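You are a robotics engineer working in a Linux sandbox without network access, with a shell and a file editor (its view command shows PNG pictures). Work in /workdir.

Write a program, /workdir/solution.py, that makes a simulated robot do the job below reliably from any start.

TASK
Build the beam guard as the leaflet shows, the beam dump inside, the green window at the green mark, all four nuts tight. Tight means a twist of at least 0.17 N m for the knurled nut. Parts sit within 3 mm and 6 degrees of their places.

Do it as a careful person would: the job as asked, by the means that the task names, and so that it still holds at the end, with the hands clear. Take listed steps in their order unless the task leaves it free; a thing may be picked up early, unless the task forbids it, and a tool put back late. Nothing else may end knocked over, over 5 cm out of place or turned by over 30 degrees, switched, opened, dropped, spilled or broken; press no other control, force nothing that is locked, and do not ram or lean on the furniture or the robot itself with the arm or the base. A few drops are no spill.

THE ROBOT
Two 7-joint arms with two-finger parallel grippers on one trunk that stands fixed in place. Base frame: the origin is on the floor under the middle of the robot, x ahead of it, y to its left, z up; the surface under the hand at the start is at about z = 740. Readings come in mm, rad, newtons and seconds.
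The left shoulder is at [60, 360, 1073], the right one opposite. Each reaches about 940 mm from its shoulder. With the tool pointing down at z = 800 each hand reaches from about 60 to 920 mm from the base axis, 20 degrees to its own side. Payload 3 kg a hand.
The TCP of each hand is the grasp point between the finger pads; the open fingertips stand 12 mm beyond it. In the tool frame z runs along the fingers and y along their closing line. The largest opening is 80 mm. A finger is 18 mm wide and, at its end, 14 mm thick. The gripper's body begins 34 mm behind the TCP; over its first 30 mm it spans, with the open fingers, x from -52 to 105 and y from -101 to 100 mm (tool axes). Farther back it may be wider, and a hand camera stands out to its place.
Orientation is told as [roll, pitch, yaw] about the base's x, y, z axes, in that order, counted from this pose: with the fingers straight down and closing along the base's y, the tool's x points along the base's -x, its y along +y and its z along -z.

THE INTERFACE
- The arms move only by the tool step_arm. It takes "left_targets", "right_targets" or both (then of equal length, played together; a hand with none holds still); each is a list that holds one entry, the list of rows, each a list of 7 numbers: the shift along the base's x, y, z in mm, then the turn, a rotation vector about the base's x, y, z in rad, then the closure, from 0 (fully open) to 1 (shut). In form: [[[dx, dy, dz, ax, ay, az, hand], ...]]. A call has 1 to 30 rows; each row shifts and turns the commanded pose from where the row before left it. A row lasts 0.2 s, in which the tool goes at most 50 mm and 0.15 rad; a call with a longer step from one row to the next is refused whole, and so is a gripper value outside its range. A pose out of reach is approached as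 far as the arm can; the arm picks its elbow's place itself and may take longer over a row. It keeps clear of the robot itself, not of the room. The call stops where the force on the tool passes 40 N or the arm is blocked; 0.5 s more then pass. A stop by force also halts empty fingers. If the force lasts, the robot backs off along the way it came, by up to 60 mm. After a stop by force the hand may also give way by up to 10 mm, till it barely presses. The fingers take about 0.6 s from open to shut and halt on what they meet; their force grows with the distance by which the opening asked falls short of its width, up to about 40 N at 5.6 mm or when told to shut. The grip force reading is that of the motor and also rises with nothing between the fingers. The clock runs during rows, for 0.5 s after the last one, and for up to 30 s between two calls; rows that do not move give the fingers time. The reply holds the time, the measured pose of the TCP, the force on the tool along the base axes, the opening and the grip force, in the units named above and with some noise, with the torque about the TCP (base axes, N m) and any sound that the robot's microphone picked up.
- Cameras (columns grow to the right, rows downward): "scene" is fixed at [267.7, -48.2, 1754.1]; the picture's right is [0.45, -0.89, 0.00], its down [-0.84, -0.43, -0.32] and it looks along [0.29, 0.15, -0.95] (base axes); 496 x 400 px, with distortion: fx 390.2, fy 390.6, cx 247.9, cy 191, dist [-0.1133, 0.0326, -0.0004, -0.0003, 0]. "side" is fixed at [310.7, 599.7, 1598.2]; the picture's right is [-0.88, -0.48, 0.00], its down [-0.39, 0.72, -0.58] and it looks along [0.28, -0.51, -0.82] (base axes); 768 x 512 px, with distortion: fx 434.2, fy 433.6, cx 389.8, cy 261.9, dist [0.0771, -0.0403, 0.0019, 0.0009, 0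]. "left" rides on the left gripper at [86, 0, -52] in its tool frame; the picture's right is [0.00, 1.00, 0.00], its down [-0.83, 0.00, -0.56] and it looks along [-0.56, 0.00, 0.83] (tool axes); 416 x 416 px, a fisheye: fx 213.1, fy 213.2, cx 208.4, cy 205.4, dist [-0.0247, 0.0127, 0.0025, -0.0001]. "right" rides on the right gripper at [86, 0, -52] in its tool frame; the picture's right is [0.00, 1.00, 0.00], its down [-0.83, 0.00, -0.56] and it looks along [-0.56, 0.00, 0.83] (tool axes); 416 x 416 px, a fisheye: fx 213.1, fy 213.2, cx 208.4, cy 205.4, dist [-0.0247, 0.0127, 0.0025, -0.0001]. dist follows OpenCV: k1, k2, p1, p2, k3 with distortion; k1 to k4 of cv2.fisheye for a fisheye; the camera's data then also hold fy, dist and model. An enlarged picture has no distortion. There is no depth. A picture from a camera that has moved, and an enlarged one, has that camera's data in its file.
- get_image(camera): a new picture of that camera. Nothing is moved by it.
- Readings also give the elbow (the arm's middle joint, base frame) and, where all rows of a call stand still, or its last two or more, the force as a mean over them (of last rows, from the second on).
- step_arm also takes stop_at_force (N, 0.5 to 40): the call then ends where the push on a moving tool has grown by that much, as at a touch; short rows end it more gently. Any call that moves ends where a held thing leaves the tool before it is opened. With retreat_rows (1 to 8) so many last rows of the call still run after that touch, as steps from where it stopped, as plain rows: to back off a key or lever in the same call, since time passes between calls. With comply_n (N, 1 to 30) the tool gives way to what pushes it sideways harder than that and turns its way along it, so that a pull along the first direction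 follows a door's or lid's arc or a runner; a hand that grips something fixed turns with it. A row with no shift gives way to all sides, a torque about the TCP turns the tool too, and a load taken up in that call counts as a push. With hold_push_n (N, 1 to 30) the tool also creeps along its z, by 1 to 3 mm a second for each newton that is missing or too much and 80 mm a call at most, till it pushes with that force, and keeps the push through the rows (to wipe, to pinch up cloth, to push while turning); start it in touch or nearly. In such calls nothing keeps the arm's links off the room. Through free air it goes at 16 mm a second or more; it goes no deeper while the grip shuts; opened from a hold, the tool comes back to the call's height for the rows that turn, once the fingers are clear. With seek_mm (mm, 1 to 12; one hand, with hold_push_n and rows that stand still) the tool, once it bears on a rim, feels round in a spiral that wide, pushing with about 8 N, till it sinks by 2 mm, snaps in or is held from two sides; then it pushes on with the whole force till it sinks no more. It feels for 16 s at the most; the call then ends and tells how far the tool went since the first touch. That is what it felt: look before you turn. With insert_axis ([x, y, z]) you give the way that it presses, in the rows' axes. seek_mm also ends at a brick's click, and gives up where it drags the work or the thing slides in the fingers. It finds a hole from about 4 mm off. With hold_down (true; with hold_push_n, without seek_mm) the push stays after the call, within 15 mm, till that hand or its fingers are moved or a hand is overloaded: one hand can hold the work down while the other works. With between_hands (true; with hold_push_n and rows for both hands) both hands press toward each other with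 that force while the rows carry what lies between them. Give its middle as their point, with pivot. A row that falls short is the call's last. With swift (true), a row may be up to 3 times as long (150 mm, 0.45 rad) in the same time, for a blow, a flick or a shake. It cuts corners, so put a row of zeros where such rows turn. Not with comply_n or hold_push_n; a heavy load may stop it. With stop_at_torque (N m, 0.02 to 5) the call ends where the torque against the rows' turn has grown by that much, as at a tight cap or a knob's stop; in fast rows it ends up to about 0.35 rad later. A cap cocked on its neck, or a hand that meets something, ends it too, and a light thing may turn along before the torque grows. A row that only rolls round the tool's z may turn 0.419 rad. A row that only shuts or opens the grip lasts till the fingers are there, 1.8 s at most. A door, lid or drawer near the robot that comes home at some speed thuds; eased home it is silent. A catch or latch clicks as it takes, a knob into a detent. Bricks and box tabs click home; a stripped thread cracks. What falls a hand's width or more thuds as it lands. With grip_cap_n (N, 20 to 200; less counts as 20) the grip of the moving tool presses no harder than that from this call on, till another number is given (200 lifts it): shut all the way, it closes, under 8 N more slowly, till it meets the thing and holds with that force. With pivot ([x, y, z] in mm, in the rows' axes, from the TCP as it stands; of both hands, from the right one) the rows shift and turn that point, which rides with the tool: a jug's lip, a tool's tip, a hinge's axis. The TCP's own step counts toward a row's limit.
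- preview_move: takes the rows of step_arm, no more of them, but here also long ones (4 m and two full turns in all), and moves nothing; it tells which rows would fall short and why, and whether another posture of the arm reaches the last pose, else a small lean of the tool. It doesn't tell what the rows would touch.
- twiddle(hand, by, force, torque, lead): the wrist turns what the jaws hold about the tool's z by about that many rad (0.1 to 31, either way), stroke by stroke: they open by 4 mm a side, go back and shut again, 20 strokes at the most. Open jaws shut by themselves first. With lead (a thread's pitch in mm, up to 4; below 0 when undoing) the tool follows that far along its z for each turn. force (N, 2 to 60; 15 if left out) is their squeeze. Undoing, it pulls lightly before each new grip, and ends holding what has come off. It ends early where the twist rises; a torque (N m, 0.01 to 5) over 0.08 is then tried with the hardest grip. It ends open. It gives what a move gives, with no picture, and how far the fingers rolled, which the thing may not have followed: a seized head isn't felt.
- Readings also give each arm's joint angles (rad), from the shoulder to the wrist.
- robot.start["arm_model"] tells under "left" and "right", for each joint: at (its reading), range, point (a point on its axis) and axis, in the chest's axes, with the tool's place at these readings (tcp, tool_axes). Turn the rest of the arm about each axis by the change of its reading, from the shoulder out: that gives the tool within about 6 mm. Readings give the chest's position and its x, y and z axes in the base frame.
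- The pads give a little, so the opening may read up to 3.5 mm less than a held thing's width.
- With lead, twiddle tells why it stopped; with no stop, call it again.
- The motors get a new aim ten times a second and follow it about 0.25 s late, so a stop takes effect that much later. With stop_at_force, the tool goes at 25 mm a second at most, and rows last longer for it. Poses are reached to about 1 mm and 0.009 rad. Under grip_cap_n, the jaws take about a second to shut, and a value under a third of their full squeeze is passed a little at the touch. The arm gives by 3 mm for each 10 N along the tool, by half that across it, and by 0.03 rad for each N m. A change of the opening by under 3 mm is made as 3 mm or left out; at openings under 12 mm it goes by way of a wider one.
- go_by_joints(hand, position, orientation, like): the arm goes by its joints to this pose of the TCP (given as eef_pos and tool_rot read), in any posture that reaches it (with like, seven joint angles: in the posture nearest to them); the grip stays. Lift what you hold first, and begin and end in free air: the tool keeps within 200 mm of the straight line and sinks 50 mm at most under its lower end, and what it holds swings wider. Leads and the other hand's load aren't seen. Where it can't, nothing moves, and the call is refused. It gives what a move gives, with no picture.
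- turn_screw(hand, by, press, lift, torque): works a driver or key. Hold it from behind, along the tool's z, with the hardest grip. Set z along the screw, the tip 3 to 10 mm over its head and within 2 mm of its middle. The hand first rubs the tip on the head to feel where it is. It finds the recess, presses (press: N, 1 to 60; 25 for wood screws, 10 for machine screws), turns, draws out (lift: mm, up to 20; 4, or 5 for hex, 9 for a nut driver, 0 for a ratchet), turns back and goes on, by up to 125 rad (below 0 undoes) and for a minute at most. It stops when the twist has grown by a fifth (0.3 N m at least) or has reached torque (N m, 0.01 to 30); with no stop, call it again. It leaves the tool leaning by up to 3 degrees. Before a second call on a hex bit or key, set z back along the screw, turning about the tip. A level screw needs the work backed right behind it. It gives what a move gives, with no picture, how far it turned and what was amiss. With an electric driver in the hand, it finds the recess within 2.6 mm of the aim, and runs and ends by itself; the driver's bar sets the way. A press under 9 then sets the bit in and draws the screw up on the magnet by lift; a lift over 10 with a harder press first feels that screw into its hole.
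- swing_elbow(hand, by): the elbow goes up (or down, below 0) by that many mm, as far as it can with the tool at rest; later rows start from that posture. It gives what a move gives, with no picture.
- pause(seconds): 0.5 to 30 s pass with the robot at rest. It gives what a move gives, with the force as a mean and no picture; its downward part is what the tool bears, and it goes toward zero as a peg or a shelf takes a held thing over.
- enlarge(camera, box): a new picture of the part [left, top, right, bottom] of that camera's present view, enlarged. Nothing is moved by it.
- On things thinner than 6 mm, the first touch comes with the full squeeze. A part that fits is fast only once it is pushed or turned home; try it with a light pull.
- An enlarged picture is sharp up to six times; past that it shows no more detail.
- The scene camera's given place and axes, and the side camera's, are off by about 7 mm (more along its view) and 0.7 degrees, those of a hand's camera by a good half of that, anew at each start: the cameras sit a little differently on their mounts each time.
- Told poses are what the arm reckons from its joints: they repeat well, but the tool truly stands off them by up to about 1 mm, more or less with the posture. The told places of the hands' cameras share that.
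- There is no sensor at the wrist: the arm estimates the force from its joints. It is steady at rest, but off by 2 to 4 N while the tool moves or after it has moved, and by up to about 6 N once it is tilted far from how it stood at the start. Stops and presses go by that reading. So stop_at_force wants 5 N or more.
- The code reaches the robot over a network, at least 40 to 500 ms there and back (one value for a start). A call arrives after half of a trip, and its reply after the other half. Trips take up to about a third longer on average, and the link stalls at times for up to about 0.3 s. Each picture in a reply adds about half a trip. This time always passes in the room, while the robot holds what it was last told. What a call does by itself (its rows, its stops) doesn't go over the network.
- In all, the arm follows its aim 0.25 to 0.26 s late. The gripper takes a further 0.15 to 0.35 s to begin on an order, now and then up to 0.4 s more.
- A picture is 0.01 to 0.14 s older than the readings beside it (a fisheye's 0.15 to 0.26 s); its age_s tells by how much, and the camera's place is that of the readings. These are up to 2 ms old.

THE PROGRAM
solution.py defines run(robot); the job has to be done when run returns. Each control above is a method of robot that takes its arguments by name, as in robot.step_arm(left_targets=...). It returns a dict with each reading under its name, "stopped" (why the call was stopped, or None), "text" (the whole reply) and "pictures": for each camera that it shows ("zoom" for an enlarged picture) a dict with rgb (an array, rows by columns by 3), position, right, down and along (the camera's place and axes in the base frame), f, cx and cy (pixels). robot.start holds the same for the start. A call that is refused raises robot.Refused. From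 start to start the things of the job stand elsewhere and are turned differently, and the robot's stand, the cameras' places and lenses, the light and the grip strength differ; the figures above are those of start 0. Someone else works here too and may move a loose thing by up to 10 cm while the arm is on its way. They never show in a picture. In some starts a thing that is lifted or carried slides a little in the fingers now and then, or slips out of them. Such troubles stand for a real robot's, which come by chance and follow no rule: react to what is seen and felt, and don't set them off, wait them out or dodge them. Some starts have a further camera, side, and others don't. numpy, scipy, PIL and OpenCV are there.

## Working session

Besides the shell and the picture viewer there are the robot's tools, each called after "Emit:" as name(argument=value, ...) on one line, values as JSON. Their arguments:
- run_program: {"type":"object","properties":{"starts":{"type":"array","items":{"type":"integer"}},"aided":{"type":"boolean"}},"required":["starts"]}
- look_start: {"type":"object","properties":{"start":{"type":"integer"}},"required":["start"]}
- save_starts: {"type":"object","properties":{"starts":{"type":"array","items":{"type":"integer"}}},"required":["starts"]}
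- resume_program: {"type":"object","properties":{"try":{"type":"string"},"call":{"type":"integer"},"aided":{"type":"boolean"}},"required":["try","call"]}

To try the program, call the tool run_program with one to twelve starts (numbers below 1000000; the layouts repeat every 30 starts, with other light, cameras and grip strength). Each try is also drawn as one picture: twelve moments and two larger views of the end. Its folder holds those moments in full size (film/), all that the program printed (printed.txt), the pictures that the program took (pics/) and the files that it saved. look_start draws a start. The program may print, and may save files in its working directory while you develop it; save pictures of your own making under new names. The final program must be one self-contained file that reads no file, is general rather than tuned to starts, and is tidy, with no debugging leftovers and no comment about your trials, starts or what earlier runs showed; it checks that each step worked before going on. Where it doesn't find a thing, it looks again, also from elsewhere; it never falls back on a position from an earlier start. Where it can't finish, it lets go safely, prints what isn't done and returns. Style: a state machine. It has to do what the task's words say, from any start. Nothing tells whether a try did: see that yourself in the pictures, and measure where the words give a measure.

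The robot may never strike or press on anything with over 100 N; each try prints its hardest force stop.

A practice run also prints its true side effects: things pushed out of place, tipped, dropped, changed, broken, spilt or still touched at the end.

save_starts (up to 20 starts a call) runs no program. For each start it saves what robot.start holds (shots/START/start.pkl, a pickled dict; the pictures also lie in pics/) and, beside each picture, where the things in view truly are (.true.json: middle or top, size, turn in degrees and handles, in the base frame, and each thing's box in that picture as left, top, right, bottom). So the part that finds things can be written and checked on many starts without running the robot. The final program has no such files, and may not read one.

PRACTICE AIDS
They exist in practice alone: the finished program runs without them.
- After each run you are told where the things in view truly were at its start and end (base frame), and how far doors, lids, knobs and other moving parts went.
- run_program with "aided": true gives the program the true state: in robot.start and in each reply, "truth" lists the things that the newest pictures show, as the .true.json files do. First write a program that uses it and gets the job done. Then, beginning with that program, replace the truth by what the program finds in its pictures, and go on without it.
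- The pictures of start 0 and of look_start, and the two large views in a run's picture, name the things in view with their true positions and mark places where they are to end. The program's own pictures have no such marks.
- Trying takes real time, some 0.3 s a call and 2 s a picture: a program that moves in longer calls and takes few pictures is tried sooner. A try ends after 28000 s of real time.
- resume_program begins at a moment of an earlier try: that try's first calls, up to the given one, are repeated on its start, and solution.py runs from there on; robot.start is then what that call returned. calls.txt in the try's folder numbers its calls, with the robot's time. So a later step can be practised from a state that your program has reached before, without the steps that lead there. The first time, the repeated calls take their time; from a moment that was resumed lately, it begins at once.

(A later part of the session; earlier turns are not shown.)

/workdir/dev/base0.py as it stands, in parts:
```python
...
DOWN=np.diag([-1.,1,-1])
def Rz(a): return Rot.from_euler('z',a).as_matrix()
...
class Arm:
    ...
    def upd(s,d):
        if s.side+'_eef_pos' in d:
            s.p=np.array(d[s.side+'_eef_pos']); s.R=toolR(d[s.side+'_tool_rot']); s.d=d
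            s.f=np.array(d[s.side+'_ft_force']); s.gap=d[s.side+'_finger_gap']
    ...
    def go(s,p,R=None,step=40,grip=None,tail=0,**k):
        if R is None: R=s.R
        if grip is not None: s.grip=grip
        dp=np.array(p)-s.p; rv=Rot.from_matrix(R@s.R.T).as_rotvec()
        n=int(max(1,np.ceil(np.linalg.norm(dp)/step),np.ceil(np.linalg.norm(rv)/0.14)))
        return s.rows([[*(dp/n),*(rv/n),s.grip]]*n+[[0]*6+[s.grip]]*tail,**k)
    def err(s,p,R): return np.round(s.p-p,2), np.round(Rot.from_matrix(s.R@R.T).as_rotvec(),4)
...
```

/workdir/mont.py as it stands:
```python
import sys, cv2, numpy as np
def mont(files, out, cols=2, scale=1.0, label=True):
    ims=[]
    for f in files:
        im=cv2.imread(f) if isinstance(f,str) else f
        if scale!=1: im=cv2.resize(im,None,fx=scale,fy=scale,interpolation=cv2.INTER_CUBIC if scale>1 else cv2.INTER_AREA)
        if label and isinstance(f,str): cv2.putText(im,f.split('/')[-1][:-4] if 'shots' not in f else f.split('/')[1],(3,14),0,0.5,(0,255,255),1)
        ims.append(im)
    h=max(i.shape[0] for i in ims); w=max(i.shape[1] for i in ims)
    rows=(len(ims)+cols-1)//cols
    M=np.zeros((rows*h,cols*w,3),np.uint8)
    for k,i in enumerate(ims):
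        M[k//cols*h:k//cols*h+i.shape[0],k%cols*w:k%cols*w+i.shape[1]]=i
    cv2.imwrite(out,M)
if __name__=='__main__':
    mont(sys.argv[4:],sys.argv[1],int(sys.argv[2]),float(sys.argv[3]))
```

```bash
cd /workdir; head -c 5500 runs/004_start0/printed.txt; ls runs/004_start0/pics/*.png | wc -l; P=runs/004_start0/pics; python3 mont.py tmp/a.png 4 1.0 $P/001_*png $P/002_*png $P/003_*png $P/004_*png $P/005_*png $P/006_*png $P/013_*png $P/014_*png; python3 mont.py tmp/b.png 2 1.0 $P/017_*png $P/018_*png
```

```text
/workdir/runs/004_start0 ['.link', 'solution.py', 'printed.txt', 'pics']
dict_keys(['stopped', 'text', 'time_s', 'left_eef_pos', 'left_tool_rot', 'left_ft_force', 'left_wrist_torque', 'left_finger_gap', 'left_grasp_force', 'left_joint angles', 'left_elbow', 'right_eef_pos', 'right_tool_rot', 'right_ft_force', 'right_wrist_torque', 'right_finger_gap', 'right_grasp_force', 'right_joint angles', 'right_elbow', 'chest position', 'chest axes', 'truth', 'pictures', 'arm_model'])
{'name': 'guard base', 'centre': [590.0, 39.0, 809.0], 'size': [176.0, 176.0, 139.0], 'yaw': -87.0, 'tilt': 0, 'foot_top_z': [740.0, 879.0]}
go 3.7 (array([ 0.3,  0.3, -0.2]), array([0.004, 0.002, 0.004])) [-0.5  0.8  1.4] 1.0220005512237549
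zero 4.5 (array([ 0.1,  0.4, -0.1]), array([0.   , 0.   , 0.002])) [-0.6  0.2  1.4]
go2 5.3 (array([ 0.5, -0.8,  0. ]), array([0.   , 0.   , 0.002])) [-0.5  0.6  1.1]
go3 6.0 (array([ 0.1,  0.3, -0.1]), array([ 0.   ,  0.   , -0.009])) [-0.1  0.1  1.5]
dict_keys(['stopped', 'text', 'taken', 'truth', 'pictures']) 0.6422808170318604
{'position': array([ 543.6,   40. , 1031.7]), 'right': array([0.0073, 1.    , 0.0015]), 'down': array([ 0.8264, -0.0068,  0.563 ]), 'along': array([ 0.563 , -0.0029, -0.8264]), 'f': 536.6, 'cx': 568.3, 'cy': 707.1, 'age_s': 0.204, 'rgb': (416, 416, 3)}
go 9.3 (array([0.3, 0.3, 0.1]), array([ 0.002 , -0.003 ,  0.0062])) [-0.3 -0.5  1.8] 1.8265373706817627
zero 10.0 (array([0.3, 0.2, 0.4]), array([ 0.002 , -0.003 ,  0.0032])) [-0.3 -0.2  1.7]
go2 10.8 (array([-0.6, -0.2,  0.5]), array([-0.002 ,  0.004 ,  0.0032])) [0.5 0.6 1.2]
go3 11.6 (array([ 0.6,  0.3, -0.7]), array([ 0.002 , -0.002 , -0.0038])) [-1.   0.7  0.6]
dict_keys(['stopped', 'text', 'taken', 'truth', 'pictures']) 0.7806365489959717
{'position': array([ 590.4,   -7.4, 1031.4]), 'right': array([-1.    ,  0.0015, -0.0013]), 'down': array([5.000e-04, 8.256e-01, 5.642e-01]), 'along': array([ 0.0019,  0.5642, -0.8256]), 'f': 501.5, 'cx': -104.0, 'cy': 724.3, 'age_s': 0.173, 'rgb': (416, 416, 3)}
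go 17.0 (array([ 0.9, -0.5, -1. ]), array([ 0.005 , -0.002 , -0.0032])) [0.6 0.2 0.9] 3.1342897415161133
zero 17.8 (array([ 0.8, -0.5, -0.9]), array([ 0.005 , -0.002 ,  0.0018])) [0.6 0.1 1. ]
go2 18.5 (array([-0.2,  0.4,  0.4]), array([-0.003 ,  0.    , -0.0002])) [-0.3 -0.2  0. ]
go3 19.3 (array([ 0.2, -0.7, -0.4]), array([-0.002 , -0.002 , -0.0002])) [-0.9  0.5  1.1]
dict_keys(['stopped', 'text', 'taken', 'truth', 'pictures']) 0.7021915912628174
{'position': array([ 590.2,   84.9, 1031.1]), 'right': array([1.0e+00, 8.0e-04, 1.7e-03]), 'down': array([-3.000e-04, -8.264e-01,  5.631e-01]), 'along': array([ 0.0017, -0.5631, -0.8264]), 'f': 1095.9, 'cx': 583.9, 'cy': 163.6, 'age_s': 0.188, 'rgb': (416, 416, 3)}
go 22.5 (array([-0.1,  0.2,  0. ]), array([-0.007,  0.004,  0.   ])) [-0.3  0.1  1.5] 1.688422441482544
zero 23.3 (array([-0.4,  0.7, -0.1]), array([-0.007,  0.002, -0.003])) [-0.5  0.3  1.6]
go2 24.2 (array([-0.1, -0.7, -0.2]), array([0.005, 0.   , 0.004])) [-0.2  0.7  0.8]
go3 25.0 (array([0.2, 0.1, 0.3]), array([-0.002, -0.002, -0.005])) [-0.2  0.7  0.9]
dict_keys(['stopped', 'text', 'taken', 'truth', 'pictures']) 0.671762228012085
{'position': array([543.6,  39.9, 972. ]), 'right': array([4.2e-03, 1.0e+00, 6.0e-04]), 'down': array([ 0.8263, -0.0038,  0.5633]), 'along': array([ 0.5632, -0.0019, -0.8263]), 'f': 267.2, 'cx': 572.9, 'cy': 572.9, 'age_s': 0.177, 'rgb': (416, 416, 3)}
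time_s: 25.0
left_eef_pos: [630.2, 39.1, 920.3]
left_tool_rot: [-0.002, -0.002, -0.005]
left_ft_force: [-0.2, 0.7, 0.9]
left_wrist_torque: [-0.15, 0.11, -0.03]
left_finger_gap: 79.9
left_grasp_force: 0.1
left_joint angles: [0.394, 0.489, 0.131, 1.792, -0.079, 0.862, 0.557]
left_elbow: [259.9, 265.1, 1312.9]
right_eef_pos: [499.9, -449.8, 1079.2]
right_tool_rot: [0.0, 0.0, 0.002]
right_ft_force: [-0.7, 1.7, 0.3]
right_wrist_torque: [-0.25, -0.03, -0.11]
right_finger_gap: 79.9
right_grasp_force: 0.1
right_joint angles: [-0.068, -0.304, -0.126, 2.375, -0.044, 1.07, -0.169]
right_elbow: [43.1, -369.1, 1398.8]
left joints allow a turn about the tool's z of: [4.712, -2.094]
chest position: [-0.1, -0.3, 1072.9]
chest axes: [[1.0, -0.0001, 0.0], [0.0001, 1.0, 0.0001], [0.0, -0.0001, 1.0]]
{'stopped': None, 'text': 'left hand would fall short: row 1 (row 1: the arm is stretched; short by 232.0 mm and 0.0 rad; no clear posture reaches the last pose from here)', 'left hand would fall short': 'row 1 (row 1: the arm is stretched; short by 232.0 mm and 0.0 rad; no clear posture reaches the last pose from here)', 'truth': [{'name': 'guard base', 'centre': [590.0, 39.0, 809.0], 'size': [176.0, 176.0, 139.0], 'yaw': -87.0, 'tilt': 0, 'foot_top_z': [740.0, 879.0]}, {'name': 'beam dump', 'centre': [663.0, 267.0, 758.0], 'size': [40.0, 40.0, 36.0], 'yaw': -107.0, 'tilt': 0, 'foot_top_z': [740.0, 776.0]}, {'name': 'guard panel', 'centre': [660.0, -135.0, 798.0], 'size': [106.0, 5.0, 104.0], 'yaw': -90.0, 'tilt': 0, 'foot_top_z': [746.0, 850.0]}, {'name': 'guard panel', 'centre': [534.0, -135.0, 798.0], 'size': [106.0, 5.0, 104.0], 'yaw': -90.0, 'tilt': 0, 'foot_top_z': [746.0, 850.0]}, {'name': 'guard panel', 'centre': [618.0, -135.0, 798.0], 'size': [106.0, 5.0, 104.0], 'yaw': -90.0, 'tilt':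 0, 'foot_top_z': [746.0, 850.0]}, {'name': 'laser window', 'centre': [576.0, -135.0, 798.0], 'size': [106.0, 5.0, 104.0], 'yaw': -90.0, 'tilt': 0, 'foot_top_z': [746.0, 850.0]}, {'name': 'slotted post', 'centre': [633.0, -252.0, 795.0], 'size': [30.0, 30.0, 110.0], 'y22[ WARN:0@0.008] global loadsave.cpp:275 findDecoder imread_('runs/004_start0/pics/001_*png'): can't open/read file: check file path/integrity
[ WARN:0@0.008] global loadsave.cpp:275 findDecoder imread_('runs/004_start0/pics/002_*png'): can't open/read file: check file path/integrity
[ WARN:0@0.008] global loadsave.cpp:275 findDecoder imread_('runs/004_start0/pics/003_*png'): can't open/read file: check file path/integrity
[ WARN:0@0.008] global loadsave.cpp:275 findDecoder imread_('runs/004_start0/pics/004_*png'): can't open/read file: check file path/integrity
[ WARN:0@0.008] global loadsave.cpp:275 findDecoder imread_('runs/004_start0/pics/005_*png'): can't open/read file: check file path/integrity
[ WARN:0@0.008] global loadsave.cpp:275 findDecoder imread_('runs/004_start0/pics/006_*png'): can't open/read file: check file path/integrity
[ WARN:0@0.008] global loadsave.cpp:275 findDecoder imread_('runs/004_start0/pics/013_*png'): can't open/read file: check file path/integrity
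[ WARN:0@0.008] global loadsave.cpp:275 findDecoder imread_('runs/004_start0/pics/014_*png'): can't open/read file: check file path/integrity
Traceback (most recent call last):
  File "/workdir/mont.py", line 16, in <module>
    mont(sys.argv[4:],sys.argv[1],int(sys.argv[2]),float(sys.argv[3]))
    ~~~~^^^^^^^^^^^^^^^^^^^^^^^^^^^^^^^^^^^^^^^^^^^^^^^^^^^^^^^^^^^^^^
  File "/workdir/mont.py", line 9, in mont
    h=max(i.shape[0] for i in ims); w=max(i.shape[1] for i in ims)
  File "/workdir/mont.py", line 9, in <genexpr>
    h=max(i.shape[0] for i in ims); w=max(i.shape[1] for i in ims)
          ^^^^^^^
AttributeError: 'NoneType' object has no attribute 'shape'
```

View /workdir/tmp/a.png

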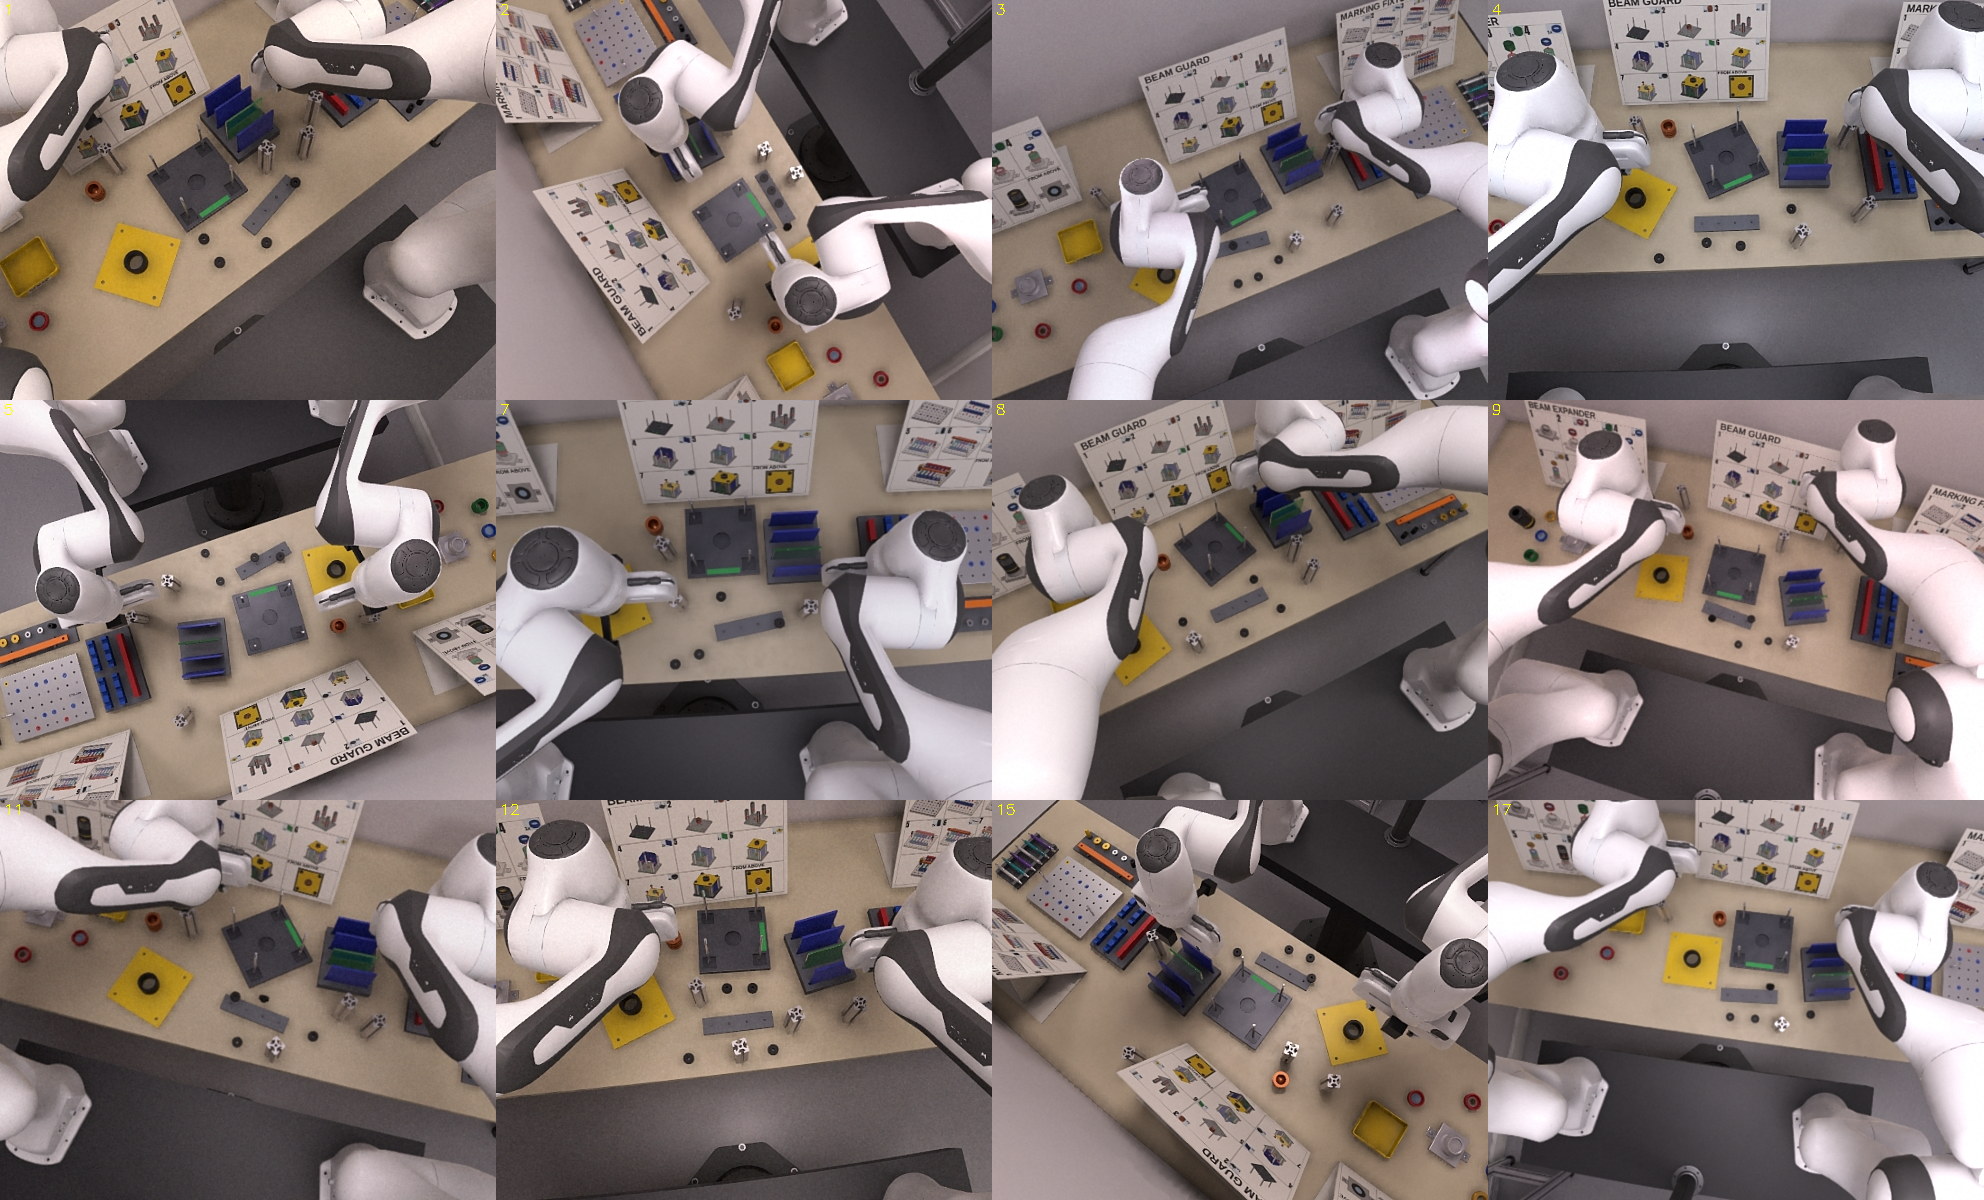

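View /workdir/tmp/b.png

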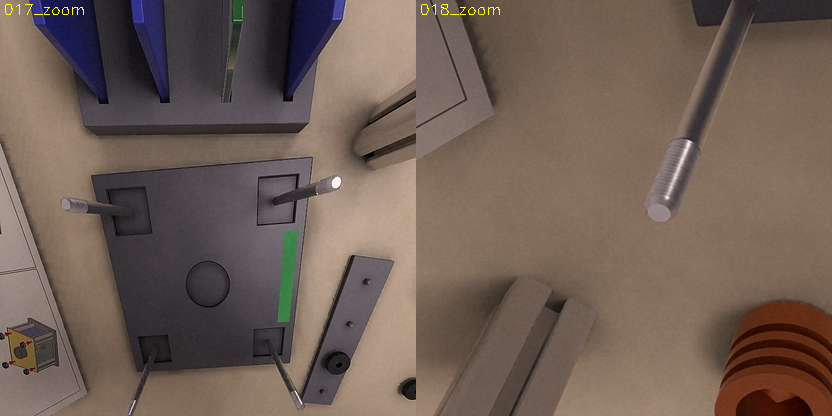

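```bash
cd /workdir; P=runs/004_start0/pics; ls $P/*.png | xargs -n1 basename | tr '\n' ' '; python3 mont.py tmp/a.png 4 1.0 $P/006_*png $P/007_*png $P/008_*png $P/009_*png $P/030_*png $P/031_*png $P/032_*png $P/033_*png; python3 mont.py tmp/b.png 2 1.0 $P/034_*png $P/035_*png
```

```text
000_left.png 000_right.png 000_scene.png 000_side.png 007_left.png 008_zoom.png 009_zoom.png 010_zoom.png 016_left.png 017_zoom.png 018_zoom.png 019_zoom.png 025_left.png 026_zoom.png 027_zoom.png 028_zoom.png 034_left.png 035_zoom.png 036_zoom.png 037_zoom.png 038_zoom.png 039_zoom.png [ WARN:0@0.006] global loadsave.cpp:275 findDecoder imread_('runs/004_start0/pics/006_*png'): can't open/read file: check file path/integrity
[ WARN:0@0.023] global loadsave.cpp:275 findDecoder imread_('runs/004_start0/pics/030_*png'): can't open/read file: check file path/integrity
[ WARN:0@0.023] global loadsave.cpp:275 findDecoder imread_('runs/004_start0/pics/031_*png'): can't open/read file: check file path/integrity
[ WARN:0@0.023] global loadsave.cpp:275 findDecoder imread_('runs/004_start0/pics/032_*png'): can't open/read file: check file path/integrity
[ WARN:0@0.023] global loadsave.cpp:275 findDecoder imread_('runs/004_start0/pics/033_*png'): can't open/read file: check file path/integrity
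Traceback (most recent call last):
  File "/workdir/mont.py", line 16, in <module>
    mont(sys.argv[4:],sys.argv[1],int(sys.argv[2]),float(sys.argv[3]))
    ~~~~^^^^^^^^^^^^^^^^^^^^^^^^^^^^^^^^^^^^^^^^^^^^^^^^^^^^^^^^^^^^^^
  File "/workdir/mont.py", line 9, in mont
    h=max(i.shape[0] for i in ims); w=max(i.shape[1] for i in ims)
  File "/workdir/mont.py", line 9, in <genexpr>
    h=max(i.shape[0] for i in ims); w=max(i.shape[1] for i in ims)
          ^^^^^^^
AttributeError: 'NoneType' object has no attribute 'shape'
```

View /workdir/tmp/a.png

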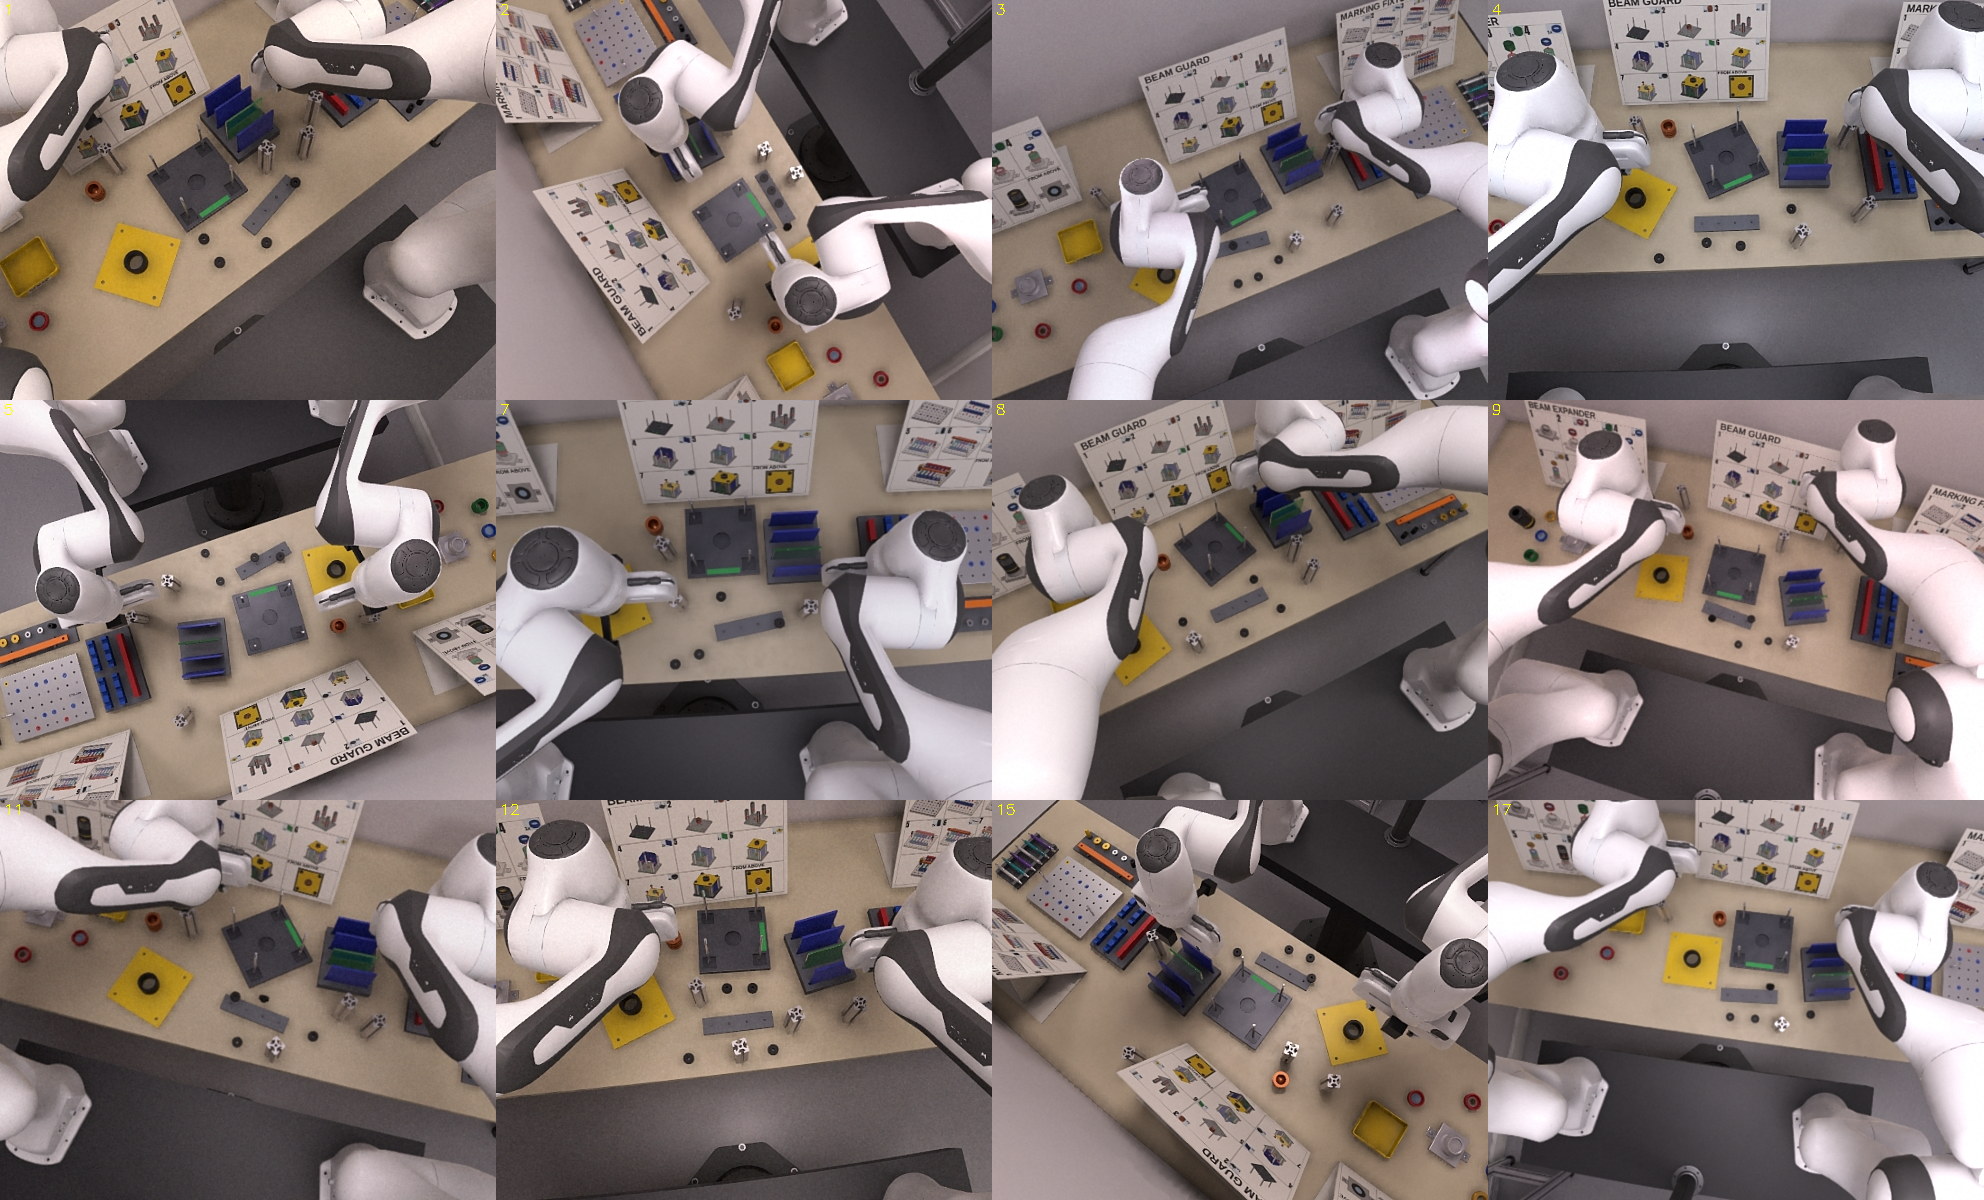

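View /workdir/tmp/b.png

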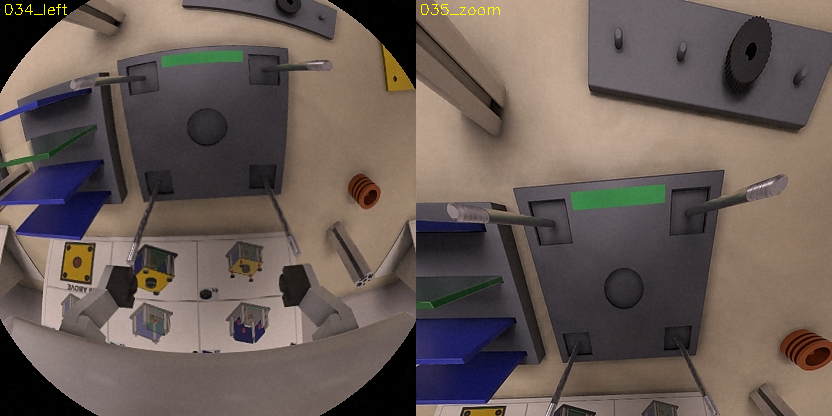

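```bash
cd /workdir; cat > mont.py <<'EOF'
import sys, os, cv2, numpy as np
def mont(files, out, cols=2, scale=1.0, label=True):
    if os.path.exists(out): os.remove(out)
    ims=[]
    for f in files:
        im=cv2.imread(f) if isinstance(f,str) else f
        if im is None: print('missing',f); continue
        if scale!=1: im=cv2.resize(im,None,fx=scale,fy=scale,interpolation=cv2.INTER_CUBIC if scale>1 else cv2.INTER_AREA)
        if label and isinstance(f,str): cv2.putText(im,f.split('/')[-1][:-4] if 'shots' not in f else f.split('/')[1],(3,14),0,0.5,(0,255,255),1)
        ims.append(im)
    h=max(i.shape[0] for i in ims); w=max(i.shape[1] for i in ims)
    rows=(len(ims)+cols-1)//cols
    M=np.zeros((rows*h,cols*w,3),np.uint8)
    for k,i in enumerate(ims):
        M[k//cols*h:k//cols*h+i.shape[0],k%cols*w:k%cols*w+i.shape[1]]=i
    cv2.imwrite(out,M)
if __name__=='__main__':
    mont(sys.argv[4:],sys.argv[1],int(sys.argv[2]),float(sys.argv[3]))
EOF
python3 -c "
import pickle,numpy as np
from scipy.spatial.transform import Rotation as Rot
np.set_printoptions(suppress=True,precision=3,linewidth=200)
D=np.diag([-1.,1,-1])
for s in range(0,30,3):
    d=pickle.load(open(f'shots/{s}/start.pkl','rb'))
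    for h in ('left','right'):
        R=Rot.from_euler('xyz',d[h+'_tool_rot']).as_matrix()@D; p=d['pictures'][h]
        print(s,h,R.T@(p['position']-d[h+'_eef_pos']),R.T@p['along'],R.T@p['right'],p['f'],p['cx'],p['cy'],p['dist'][:2],d[h+'_tool_rot'])
    print('   ',[(c,d['pictures'][c]['f'],d['pictures'][c]['rgb'].shape, d['pictures'][c]['position']) for c in ('scene','side') if c in d['pictures']])
"; P=runs/004_start0/pics; python3 mont.py tmp/a.png 2 1.0 $P/038_*png $P/039_*png
```

```text
0 left [ 86.2     0.172 -51.9  ] [-0.564  0.001  0.826] [-0.     1.    -0.001] 213.1 208.4 205.4 [-0.025  0.013] [0.0, 0.0, 0.002]
0 right [ 87.299   0.575 -52.   ] [-0.562  0.002  0.827] [ 0.001  1.    -0.001] 213.1 208.4 205.4 [-0.025  0.013] [0.0, 0.0, 0.002]
    [('scene', 390.2, (400, 496, 3), array([ 267.7,  -48.2, 1754.1])), ('side', 434.2, (512, 768, 3), array([ 310.7,  599.7, 1598.2]))]
3 left [ 86.3   0.  -51.9] [-0.563  0.     0.827] [0. 1. 0.] 213.1 208.4 205.4 [-0.025  0.013] [0.0, 0.0, 0.0]
3 right [ 85.7   0.1 -52. ] [-0.563  0.     0.826] [0.001 1.    0.   ] 213.1 208.4 205.4 [-0.025  0.013] [0.0, 0.0, 0.0]
    [('scene', 496.0, (400, 496, 3), array([ 197.9,  107.3, 2114.4])), ('side', 641.7, (512, 768, 3), array([  92.1, -645.1, 1416.1]))]
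6 left [ 86.397   0.127 -51.773] [-0.561  0.001  0.828] [ 0.     1.    -0.001] 213.1 208.4 205.4 [-0.025  0.013] [0.0, -0.002, -0.002]
6 right [ 85.8   1.  -52. ] [-0.562  0.     0.827] [ 0.001  1.    -0.   ] 213.1 208.4 205.4 [-0.025  0.013] [0.0, 0.0, 0.0]
    [('scene', 376.5, (400, 496, 3), array([ 329.5,  -51.7, 1772.2])), ('side', 497.7, (512, 768, 3), array([ 173.8,  704.3, 1436.9]))]
9 left [ 86.5  -0.1 -51.9] [-0.562  0.001  0.827] [-0.001  1.    -0.002] 213.1 208.4 205.4 [-0.025  0.013] [0.0, 0.0, 0.0]
9 right [ 86.6  -0.9 -52.2] [-0.563  0.001  0.827] [-0.001  1.    -0.002] 213.1 208.4 205.4 [-0.025  0.013] [0.0, 0.0, 0.0]
    [('scene', 330.5, (400, 496, 3), array([ 179.8,    8.8, 1784.5])), ('side', 691.0, (512, 768, 3), array([ 255.3, -623.5, 1440. ]))]
12 left [ 86.4  -0.2 -51.8] [-0.564 -0.     0.826] [-0.  1. -0.] 213.1 208.4 205.4 [-0.025  0.013] [0.0, 0.0, 0.0]
12 right [ 87.401  -0.525 -52.2  ] [-0.564 -0.001  0.826] [-0.002  1.    -0.   ] 213.1 208.4 205.4 [-0.025  0.013] [0.0, 0.0, 0.002]
    [('scene', 406.4, (400, 496, 3), array([ 257.9,   -5.2, 1679.2])), ('side', 691.0, (512, 768, 3), array([ 723.3, -755.4, 1778. ]))]
15 left [ 87.4   0.1 -51.3] [-0.563  0.     0.827] [-0.     1.    -0.001] 213.1 208.4 205.4 [-0.025  0.013] [0.0, 0.0, 0.0]
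15 right [ 86.7  -0.9 -52.4] [-0.562  0.001  0.827] [-0.     1.    -0.001] 213.1 208.4 205.4 [-0.025  0.013] [0.0, 0.0, 0.0]
    [('scene', 396.0, (400, 496, 3), array([ 854.9,  124.2, 1772.4])), ('side', 691.0, (512, 768, 3), array([ 241.4,   52.8, 2104.8]))]
18 left [ 86.7  -0.1 -51.7] [-0.563  0.001  0.827] [ 0.     1.    -0.001] 213.1 208.4 205.4 [-0.025  0.013] [0.0, 0.0, 0.0]
18 right [ 87.502  -0.825 -52.3  ] [-0.562  0.001  0.827] [ 0.     1.    -0.001] 213.1 208.4 205.4 [-0.025  0.013] [0.0, 0.0, 0.002]
    [('scene', 496.0, (400, 496, 3), array([ 208.1, -220.3, 1728.1])), ('side', 625.6, (512, 768, 3), array([ 357.6,  521.1, 1521.9]))]
21 left [ 86.6     0.073 -51.6  ] [-0.562  0.001  0.827] [ 0.001  1.    -0.   ] 213.1 208.4 205.4 [-0.025  0.013] [0.0, 0.0, 0.002]
21 right [ 85.504   0.6   -52.129] [-0.563  0.001  0.826] [0.002 1.    0.   ] 213.1 208.4 205.4 [-0.025  0.013] [0.0, 0.002, 0.0]
    [('scene', 410.2, (400, 496, 3), array([ 149.1,  -95.4, 1695.7])), ('side', 691.0, (512, 768, 3), array([ -47.5, -943.4, 1484.1]))]
24 left [ 86.596   0.052 -51.873] [-0.563 -0.001  0.827] [-0.001  1.     0.   ] 213.1 208.4 205.4 [-0.025  0.013] [0.001, -0.002, 0.0]
24 right [ 87.201   0.122 -51.9  ] [-0.563  0.001  0.827] [ 0.001  1.    -0.001] 213.1 208.4 205.4 [-0.025  0.013] [-0.002, 0.0, -0.002]
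    [('scene', 441.4, (400, 496, 3), array([ 229. , -193.8, 1770.6])), ('side', 691.0, (512, 768, 3), array([  -81.5, -1028.1,  1514.7]))]
27 left [ 86.503   0.13  -51.527] [-0.563  0.     0.826] [0.003 1.    0.002] 213.1 208.4 205.4 [-0.025  0.013] [0.002, 0.002, -0.002]
27 right [ 85.754   0.257 -52.314] [-0.562  0.001  0.827] [0.003 1.    0.001] 213.1 208.4 205.4 [-0.025  0.013] [0.0, 0.001, -0.004]
    [('scene', 471.2, (400, 496, 3), array([ 147.3,   53.3, 1739.2])), ('side', 616.6, (512, 768, 3), array([ 822.5, -443. , 1598.6]))]
```

View /workdir/tmp/a.png

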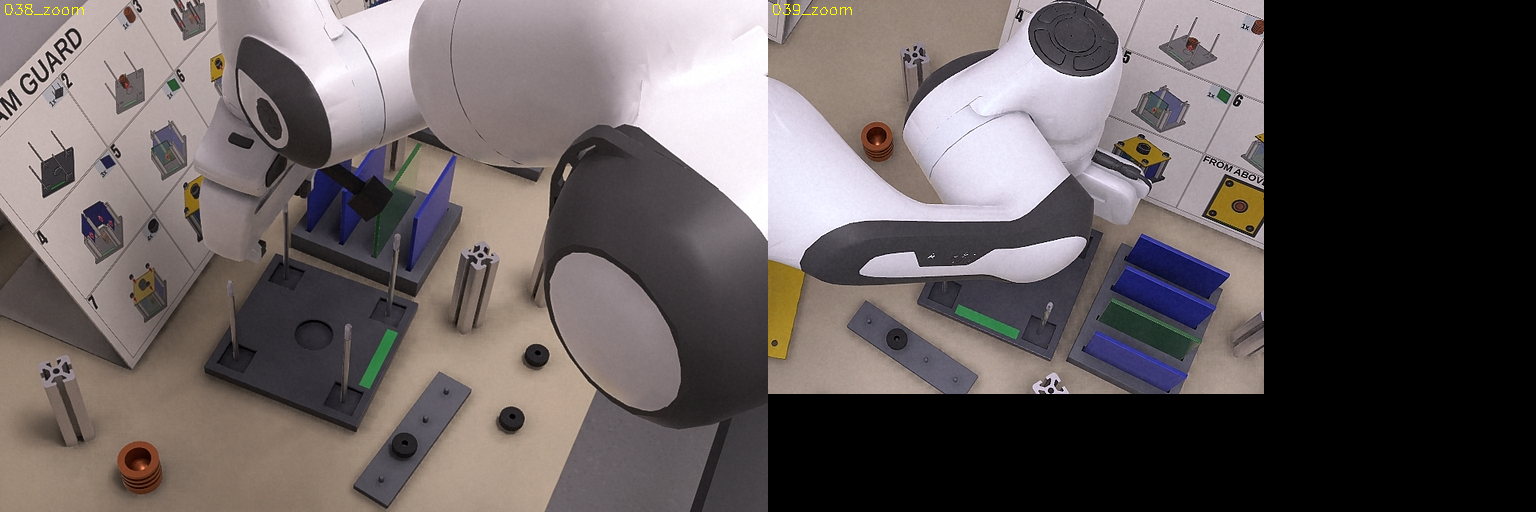

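```bash
cd /workdir; cat dev/base0.py > solution.py; cat >> solution.py <<'EOF'
def run(robot):
    np.set_printoptions(suppress=True,precision=2,linewidth=200)
    L=Arm(robot,'left'); A=Arm(robot,'right')
    L.go([500,450,1080])
    cmd=np.array([590,0,980.]); A.go(cmd,DOWN)
    def show(t): print(t,A.d['time_s'],A.p-cmd,Rot.from_matrix(A.R@DOWN.T).as_rotvec()*1000,A.f)
    show('go')
    for i in range(5):
        A.upd(robot.pause(seconds=0.5)); show('pause')
    A.upd(robot.pause(seconds=3)); show('pause3')
    for i in range(3):
        A.rows([[0]*7]); show('zero')
    for st in [(0.2,0,0)]*5+[(-0.2,0,0)]*5+[(0,0.5,0)]*4+[(0,-0.5,0)]*4+[(0,0,-10)]*4+[(0,0,10)]*4:
        cmd=cmd+st; A.rows([[*st,0,0,0,0]]); show(st)
    for st in [(0,0,-10)]*3+[(0,0,10)]*3:
        cmd=cmd+st; A.rows([[0,0,st[2]/10,0,0,0,0]]*10); show(('slow',st))
    for st in [(3,0,0),(0,3,0),(-3,0,0),(0,-3,0)]*2:
        cmd=cmd+st; A.rows([[*st,0,0,0,0]]+[[0]*7]*3); show(('tail',st))
    for yaw in (0,1.5,3.0,1.5,0,-1.5):
        R=Rz(yaw)@DOWN; A.go(cmd,R,tail=2); p=robot.get_image(camera='right')['pictures']['right']
        print(yaw,A.err(cmd,R),A.R.T@(p['position']-A.p),A.R.T@p['along']*1000,A.R.T@p['right']*1000,A.d['right_joint angles'])
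    for yaw in (0,1.5,3.0,1.5,0,-1.5):
        pass
    return
EOF
```

```text
(no output)
```

Emit:
run_program(starts=[0])

```text
start 0: the program ran to its end; ended at 78 s after 63 calls; force stops 0; side effects: none; picture: runs/005_start0/film.png
truly, at the start (base frame, mm): guard base middle [590.0, 39.0, 809.0], turned -87.0 degrees; beam dump middle [663.0, 267.0, 758.0], turned -107.0 degrees; guard panel middle [660.0, -135.0, 798.0], turned -90.0 degrees; guard panel middle [534.0, -135.0, 798.0], turned -90.0 degrees; guard panel middle [618.0, -135.0, 798.0], turned -90.0 degrees; laser window middle [576.0, -135.0, 798.0], turned -90.0 degrees; slotted post middle [633.0, -252.0, 795.0], turned -58.0 degrees; slotted post middle [390.0, -141.0, 795.0], turned -40.0 degrees; slotted post middle [455.0, -65.0, 795.0], turned 148.0 degrees; slotted post middle [751.0, 254.0, 795.0], turned -40.0 degrees; guard roof middle [416.0, 331.0, 755.0], turned 18.0 degrees; knurled nut middle [337.0, 162.0, 747.0], turned -78.0 degrees; knurled nut middle [445.0, 121.0, 755.0], turned -97.0 degrees; knurled nut middle [363.0, 37.0, 747.0], turned 69.0 degrees; knurled nut middle [368.0, -51.0, 747.0], turned 153.0 degrees; end stop middle [567.0, -330.0, 767.0], turned 0.0 degrees
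truly, at the end (base frame, mm): guard base middle [590.0, 39.0, 809.0], turned -87.0 degrees; beam dump middle [663.0, 267.0, 758.0], turned -107.0 degrees; guard panel middle [660.0, -135.0, 798.0], turned -90.0 degrees; guard panel middle [534.0, -135.0, 798.0], turned -90.0 degrees; guard panel middle [618.0, -135.0, 798.0], turned -90.0 degrees; laser window middle [576.0, -135.0, 798.0], turned -90.0 degrees; slotted post middle [633.0, -252.0, 795.0], turned -58.0 degrees; slotted post middle [390.0, -141.0, 795.0], turned -40.0 degrees; slotted post middle [455.0, -65.0, 795.0], turned 148.0 degrees; slotted post middle [751.0, 254.0, 795.0], turned -40.0 degrees; guard roof middle [416.0, 331.0, 755.0], turned 18.0 degrees; knurled nut middle [337.0, 162.0, 747.0], turned -78.0 degrees; knurled nut middle [445.0, 121.0, 755.0], turned -97.0 degrees; knurled nut middle [363.0, 37.0, 747.0], turned 69.0 degrees; knurled nut middle [368.0, -51.0, 747.0], turned 153.0 degrees; panel rack middle [597.0, -135.0, 753.0], turned -90.0 degrees
 2.1  0. ]
(0, 0, -10) 30.0 [-0.1  0.1 -0.5] [0. 0. 2.] [0.1 0.4 0.3]
(0, 0, -10) 30.7 [0.1 0.3 0. ] [0. 0. 2.] [-0.2  1.4  0.7]
(0, 0, -10) 31.5 [ 0.1 -0.3 -0.3] [-0.  1.  2.] [0.1 0.7 2.3]
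(0, 0, 10) 32.2 [ 0.1 -0.4 -0.7] [0. 0. 2.] [-0.5  0.6  0.8]
(0, 0, 10) 33.0 [ 0.  -0.2 -0.1] [0. 0. 2.] [-0.2  2.8 -0.3]
(0, 0, 10) 33.8 [-0.2 -0.6 -1. ] [-0.  1.  2.] [0.1 1.1 0.2]
(0, 0, 10) 34.5 [ 0.2 -0.4 -0.6] [-0.  1.  2.] [ 0.5  0.  -0.5]
('slow', (0, 0, -10)) 37.1 [ 0.4 -0.1 -0.2] [0. 0. 2.] [0.1 0.6 0.8]
('slow', (0, 0, -10)) 39.6 [ 0.4 -0.2 -0.7] [-0.  1.  2.] [1.7 0.8 0.8]
('slow', (0, 0, -10)) 42.2 [ 0.7 -0.1 -0.6] [0. 0. 2.] [ 0.7 -0.4 -1. ]
('slow', (0, 0, 10)) 44.8 [ 0.4 -0.1 -0.1] [0. 0. 2.] [ 0.8 -1.6  0. ]
('slow', (0, 0, 10)) 47.3 [-0.1  0.4 -0.2] [0. 0. 2.] [ 0.1 -0.9 -0.8]
('slow', (0, 0, 10)) 49.9 [-0.1  0.  -0.7] [0. 0. 2.] [-0.2 -0.8 -0.5]
('tail', (3, 0, 0)) 51.2 [ 0.2 -0.4 -0.7] [0. 0. 2.] [-0.2 -1.1 -0.1]
('tail', (0, 3, 0)) 52.6 [ 0.  -0.2 -0.2] [0. 0. 2.] [ 0.5 -0.8 -0.4]
('tail', (-3, 0, 0)) 53.9 [ 0.7  0.  -0.4] [0. 0. 2.] [ 0.3 -0.1 -0.2]
('tail', (0, -3, 0)) 55.3 [ 0.3 -0.1 -0.4] [0. 0. 2.] [ 0.9  0.  -0.3]
('tail', (3, 0, 0)) 56.7 [-0.2  0.2 -0.3] [0. 0. 2.] [ 0.4  0.1 -0.5]
('tail', (0, 3, 0)) 58.0 [ 0.   0.  -0.3] [0. 0. 2.] [1.2 0.4 0. ]
('tail', (-3, 0, 0)) 59.4 [ 0.5 -0.1 -0.4] [0. 0. 2.] [2.  0.7 0.1]
('tail', (0, -3, 0)) 60.7 [ 0.3 -0.4 -0.5] [0. 0. 2.] [1.4 0.8 0.1]
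0 (array([-0.3,  0.6,  0.5]), array([0., 0., 0.])) [ 87.5    0.67 -52.1 ] [-562.4     1.38  826.9 ] [   0.6 1000.    -1.2] [0.379, 0.377, 0.243, 1.808, -0.108, 0.969, 0.663]
1.5 (array([ 0. , -1.1,  0.3]), array([-0., -0., -0.])) [ 85.75   1.25 -52.33] [-563.62   -0.14  826.08] [  0.22 999.99   0.5 ] [0.194, 0.4, 0.449, 1.812, -0.209, 0.976, -0.768]
3.0 (array([-0.2,  0.2,  0.5]), array([-0., -0.,  0.])) [ 85.34  -0.13 -52.23] [-562.35   -1.29  826.98] [  -0.18 1000.03    1.3 ] [-0.002, 0.454, 0.675, 1.803, -0.333, 1.0, -2.192]
1.5 (array([-0.6,  0.6,  0.2]), array([ 0.01,  0.  , -0.  ])) [ 86.02   0.7  -52.03] [-563.77    1.    825.94] [  1.82 999.99  -0.11] [0.199, 0.4, 0.443, 1.808, -0.195, 0.976, -0.778]
0 (array([ 1.1, -0.6,  0.3]), array([ 0., -0.,  0.])) [ 87.49   0.45 -52.28] [-563.56    1.84  826.13] [  -0.   1000.01   -2.2 ] [0.393, 0.375, 0.223, 1.81, -0.099, 0.963, 0.654]
-1.5 (array([0.3, 0.1, 0. ]), array([ 0.01,  0.  , -0.  ])) [ 87.05  -1.32 -52.37] [-560.63    1.6   828.11] [   0.96 1000.06   -1.3 ] [0.67, 0.367, -0.084, 1.815, 0.042, 0.96, 2.072]
```

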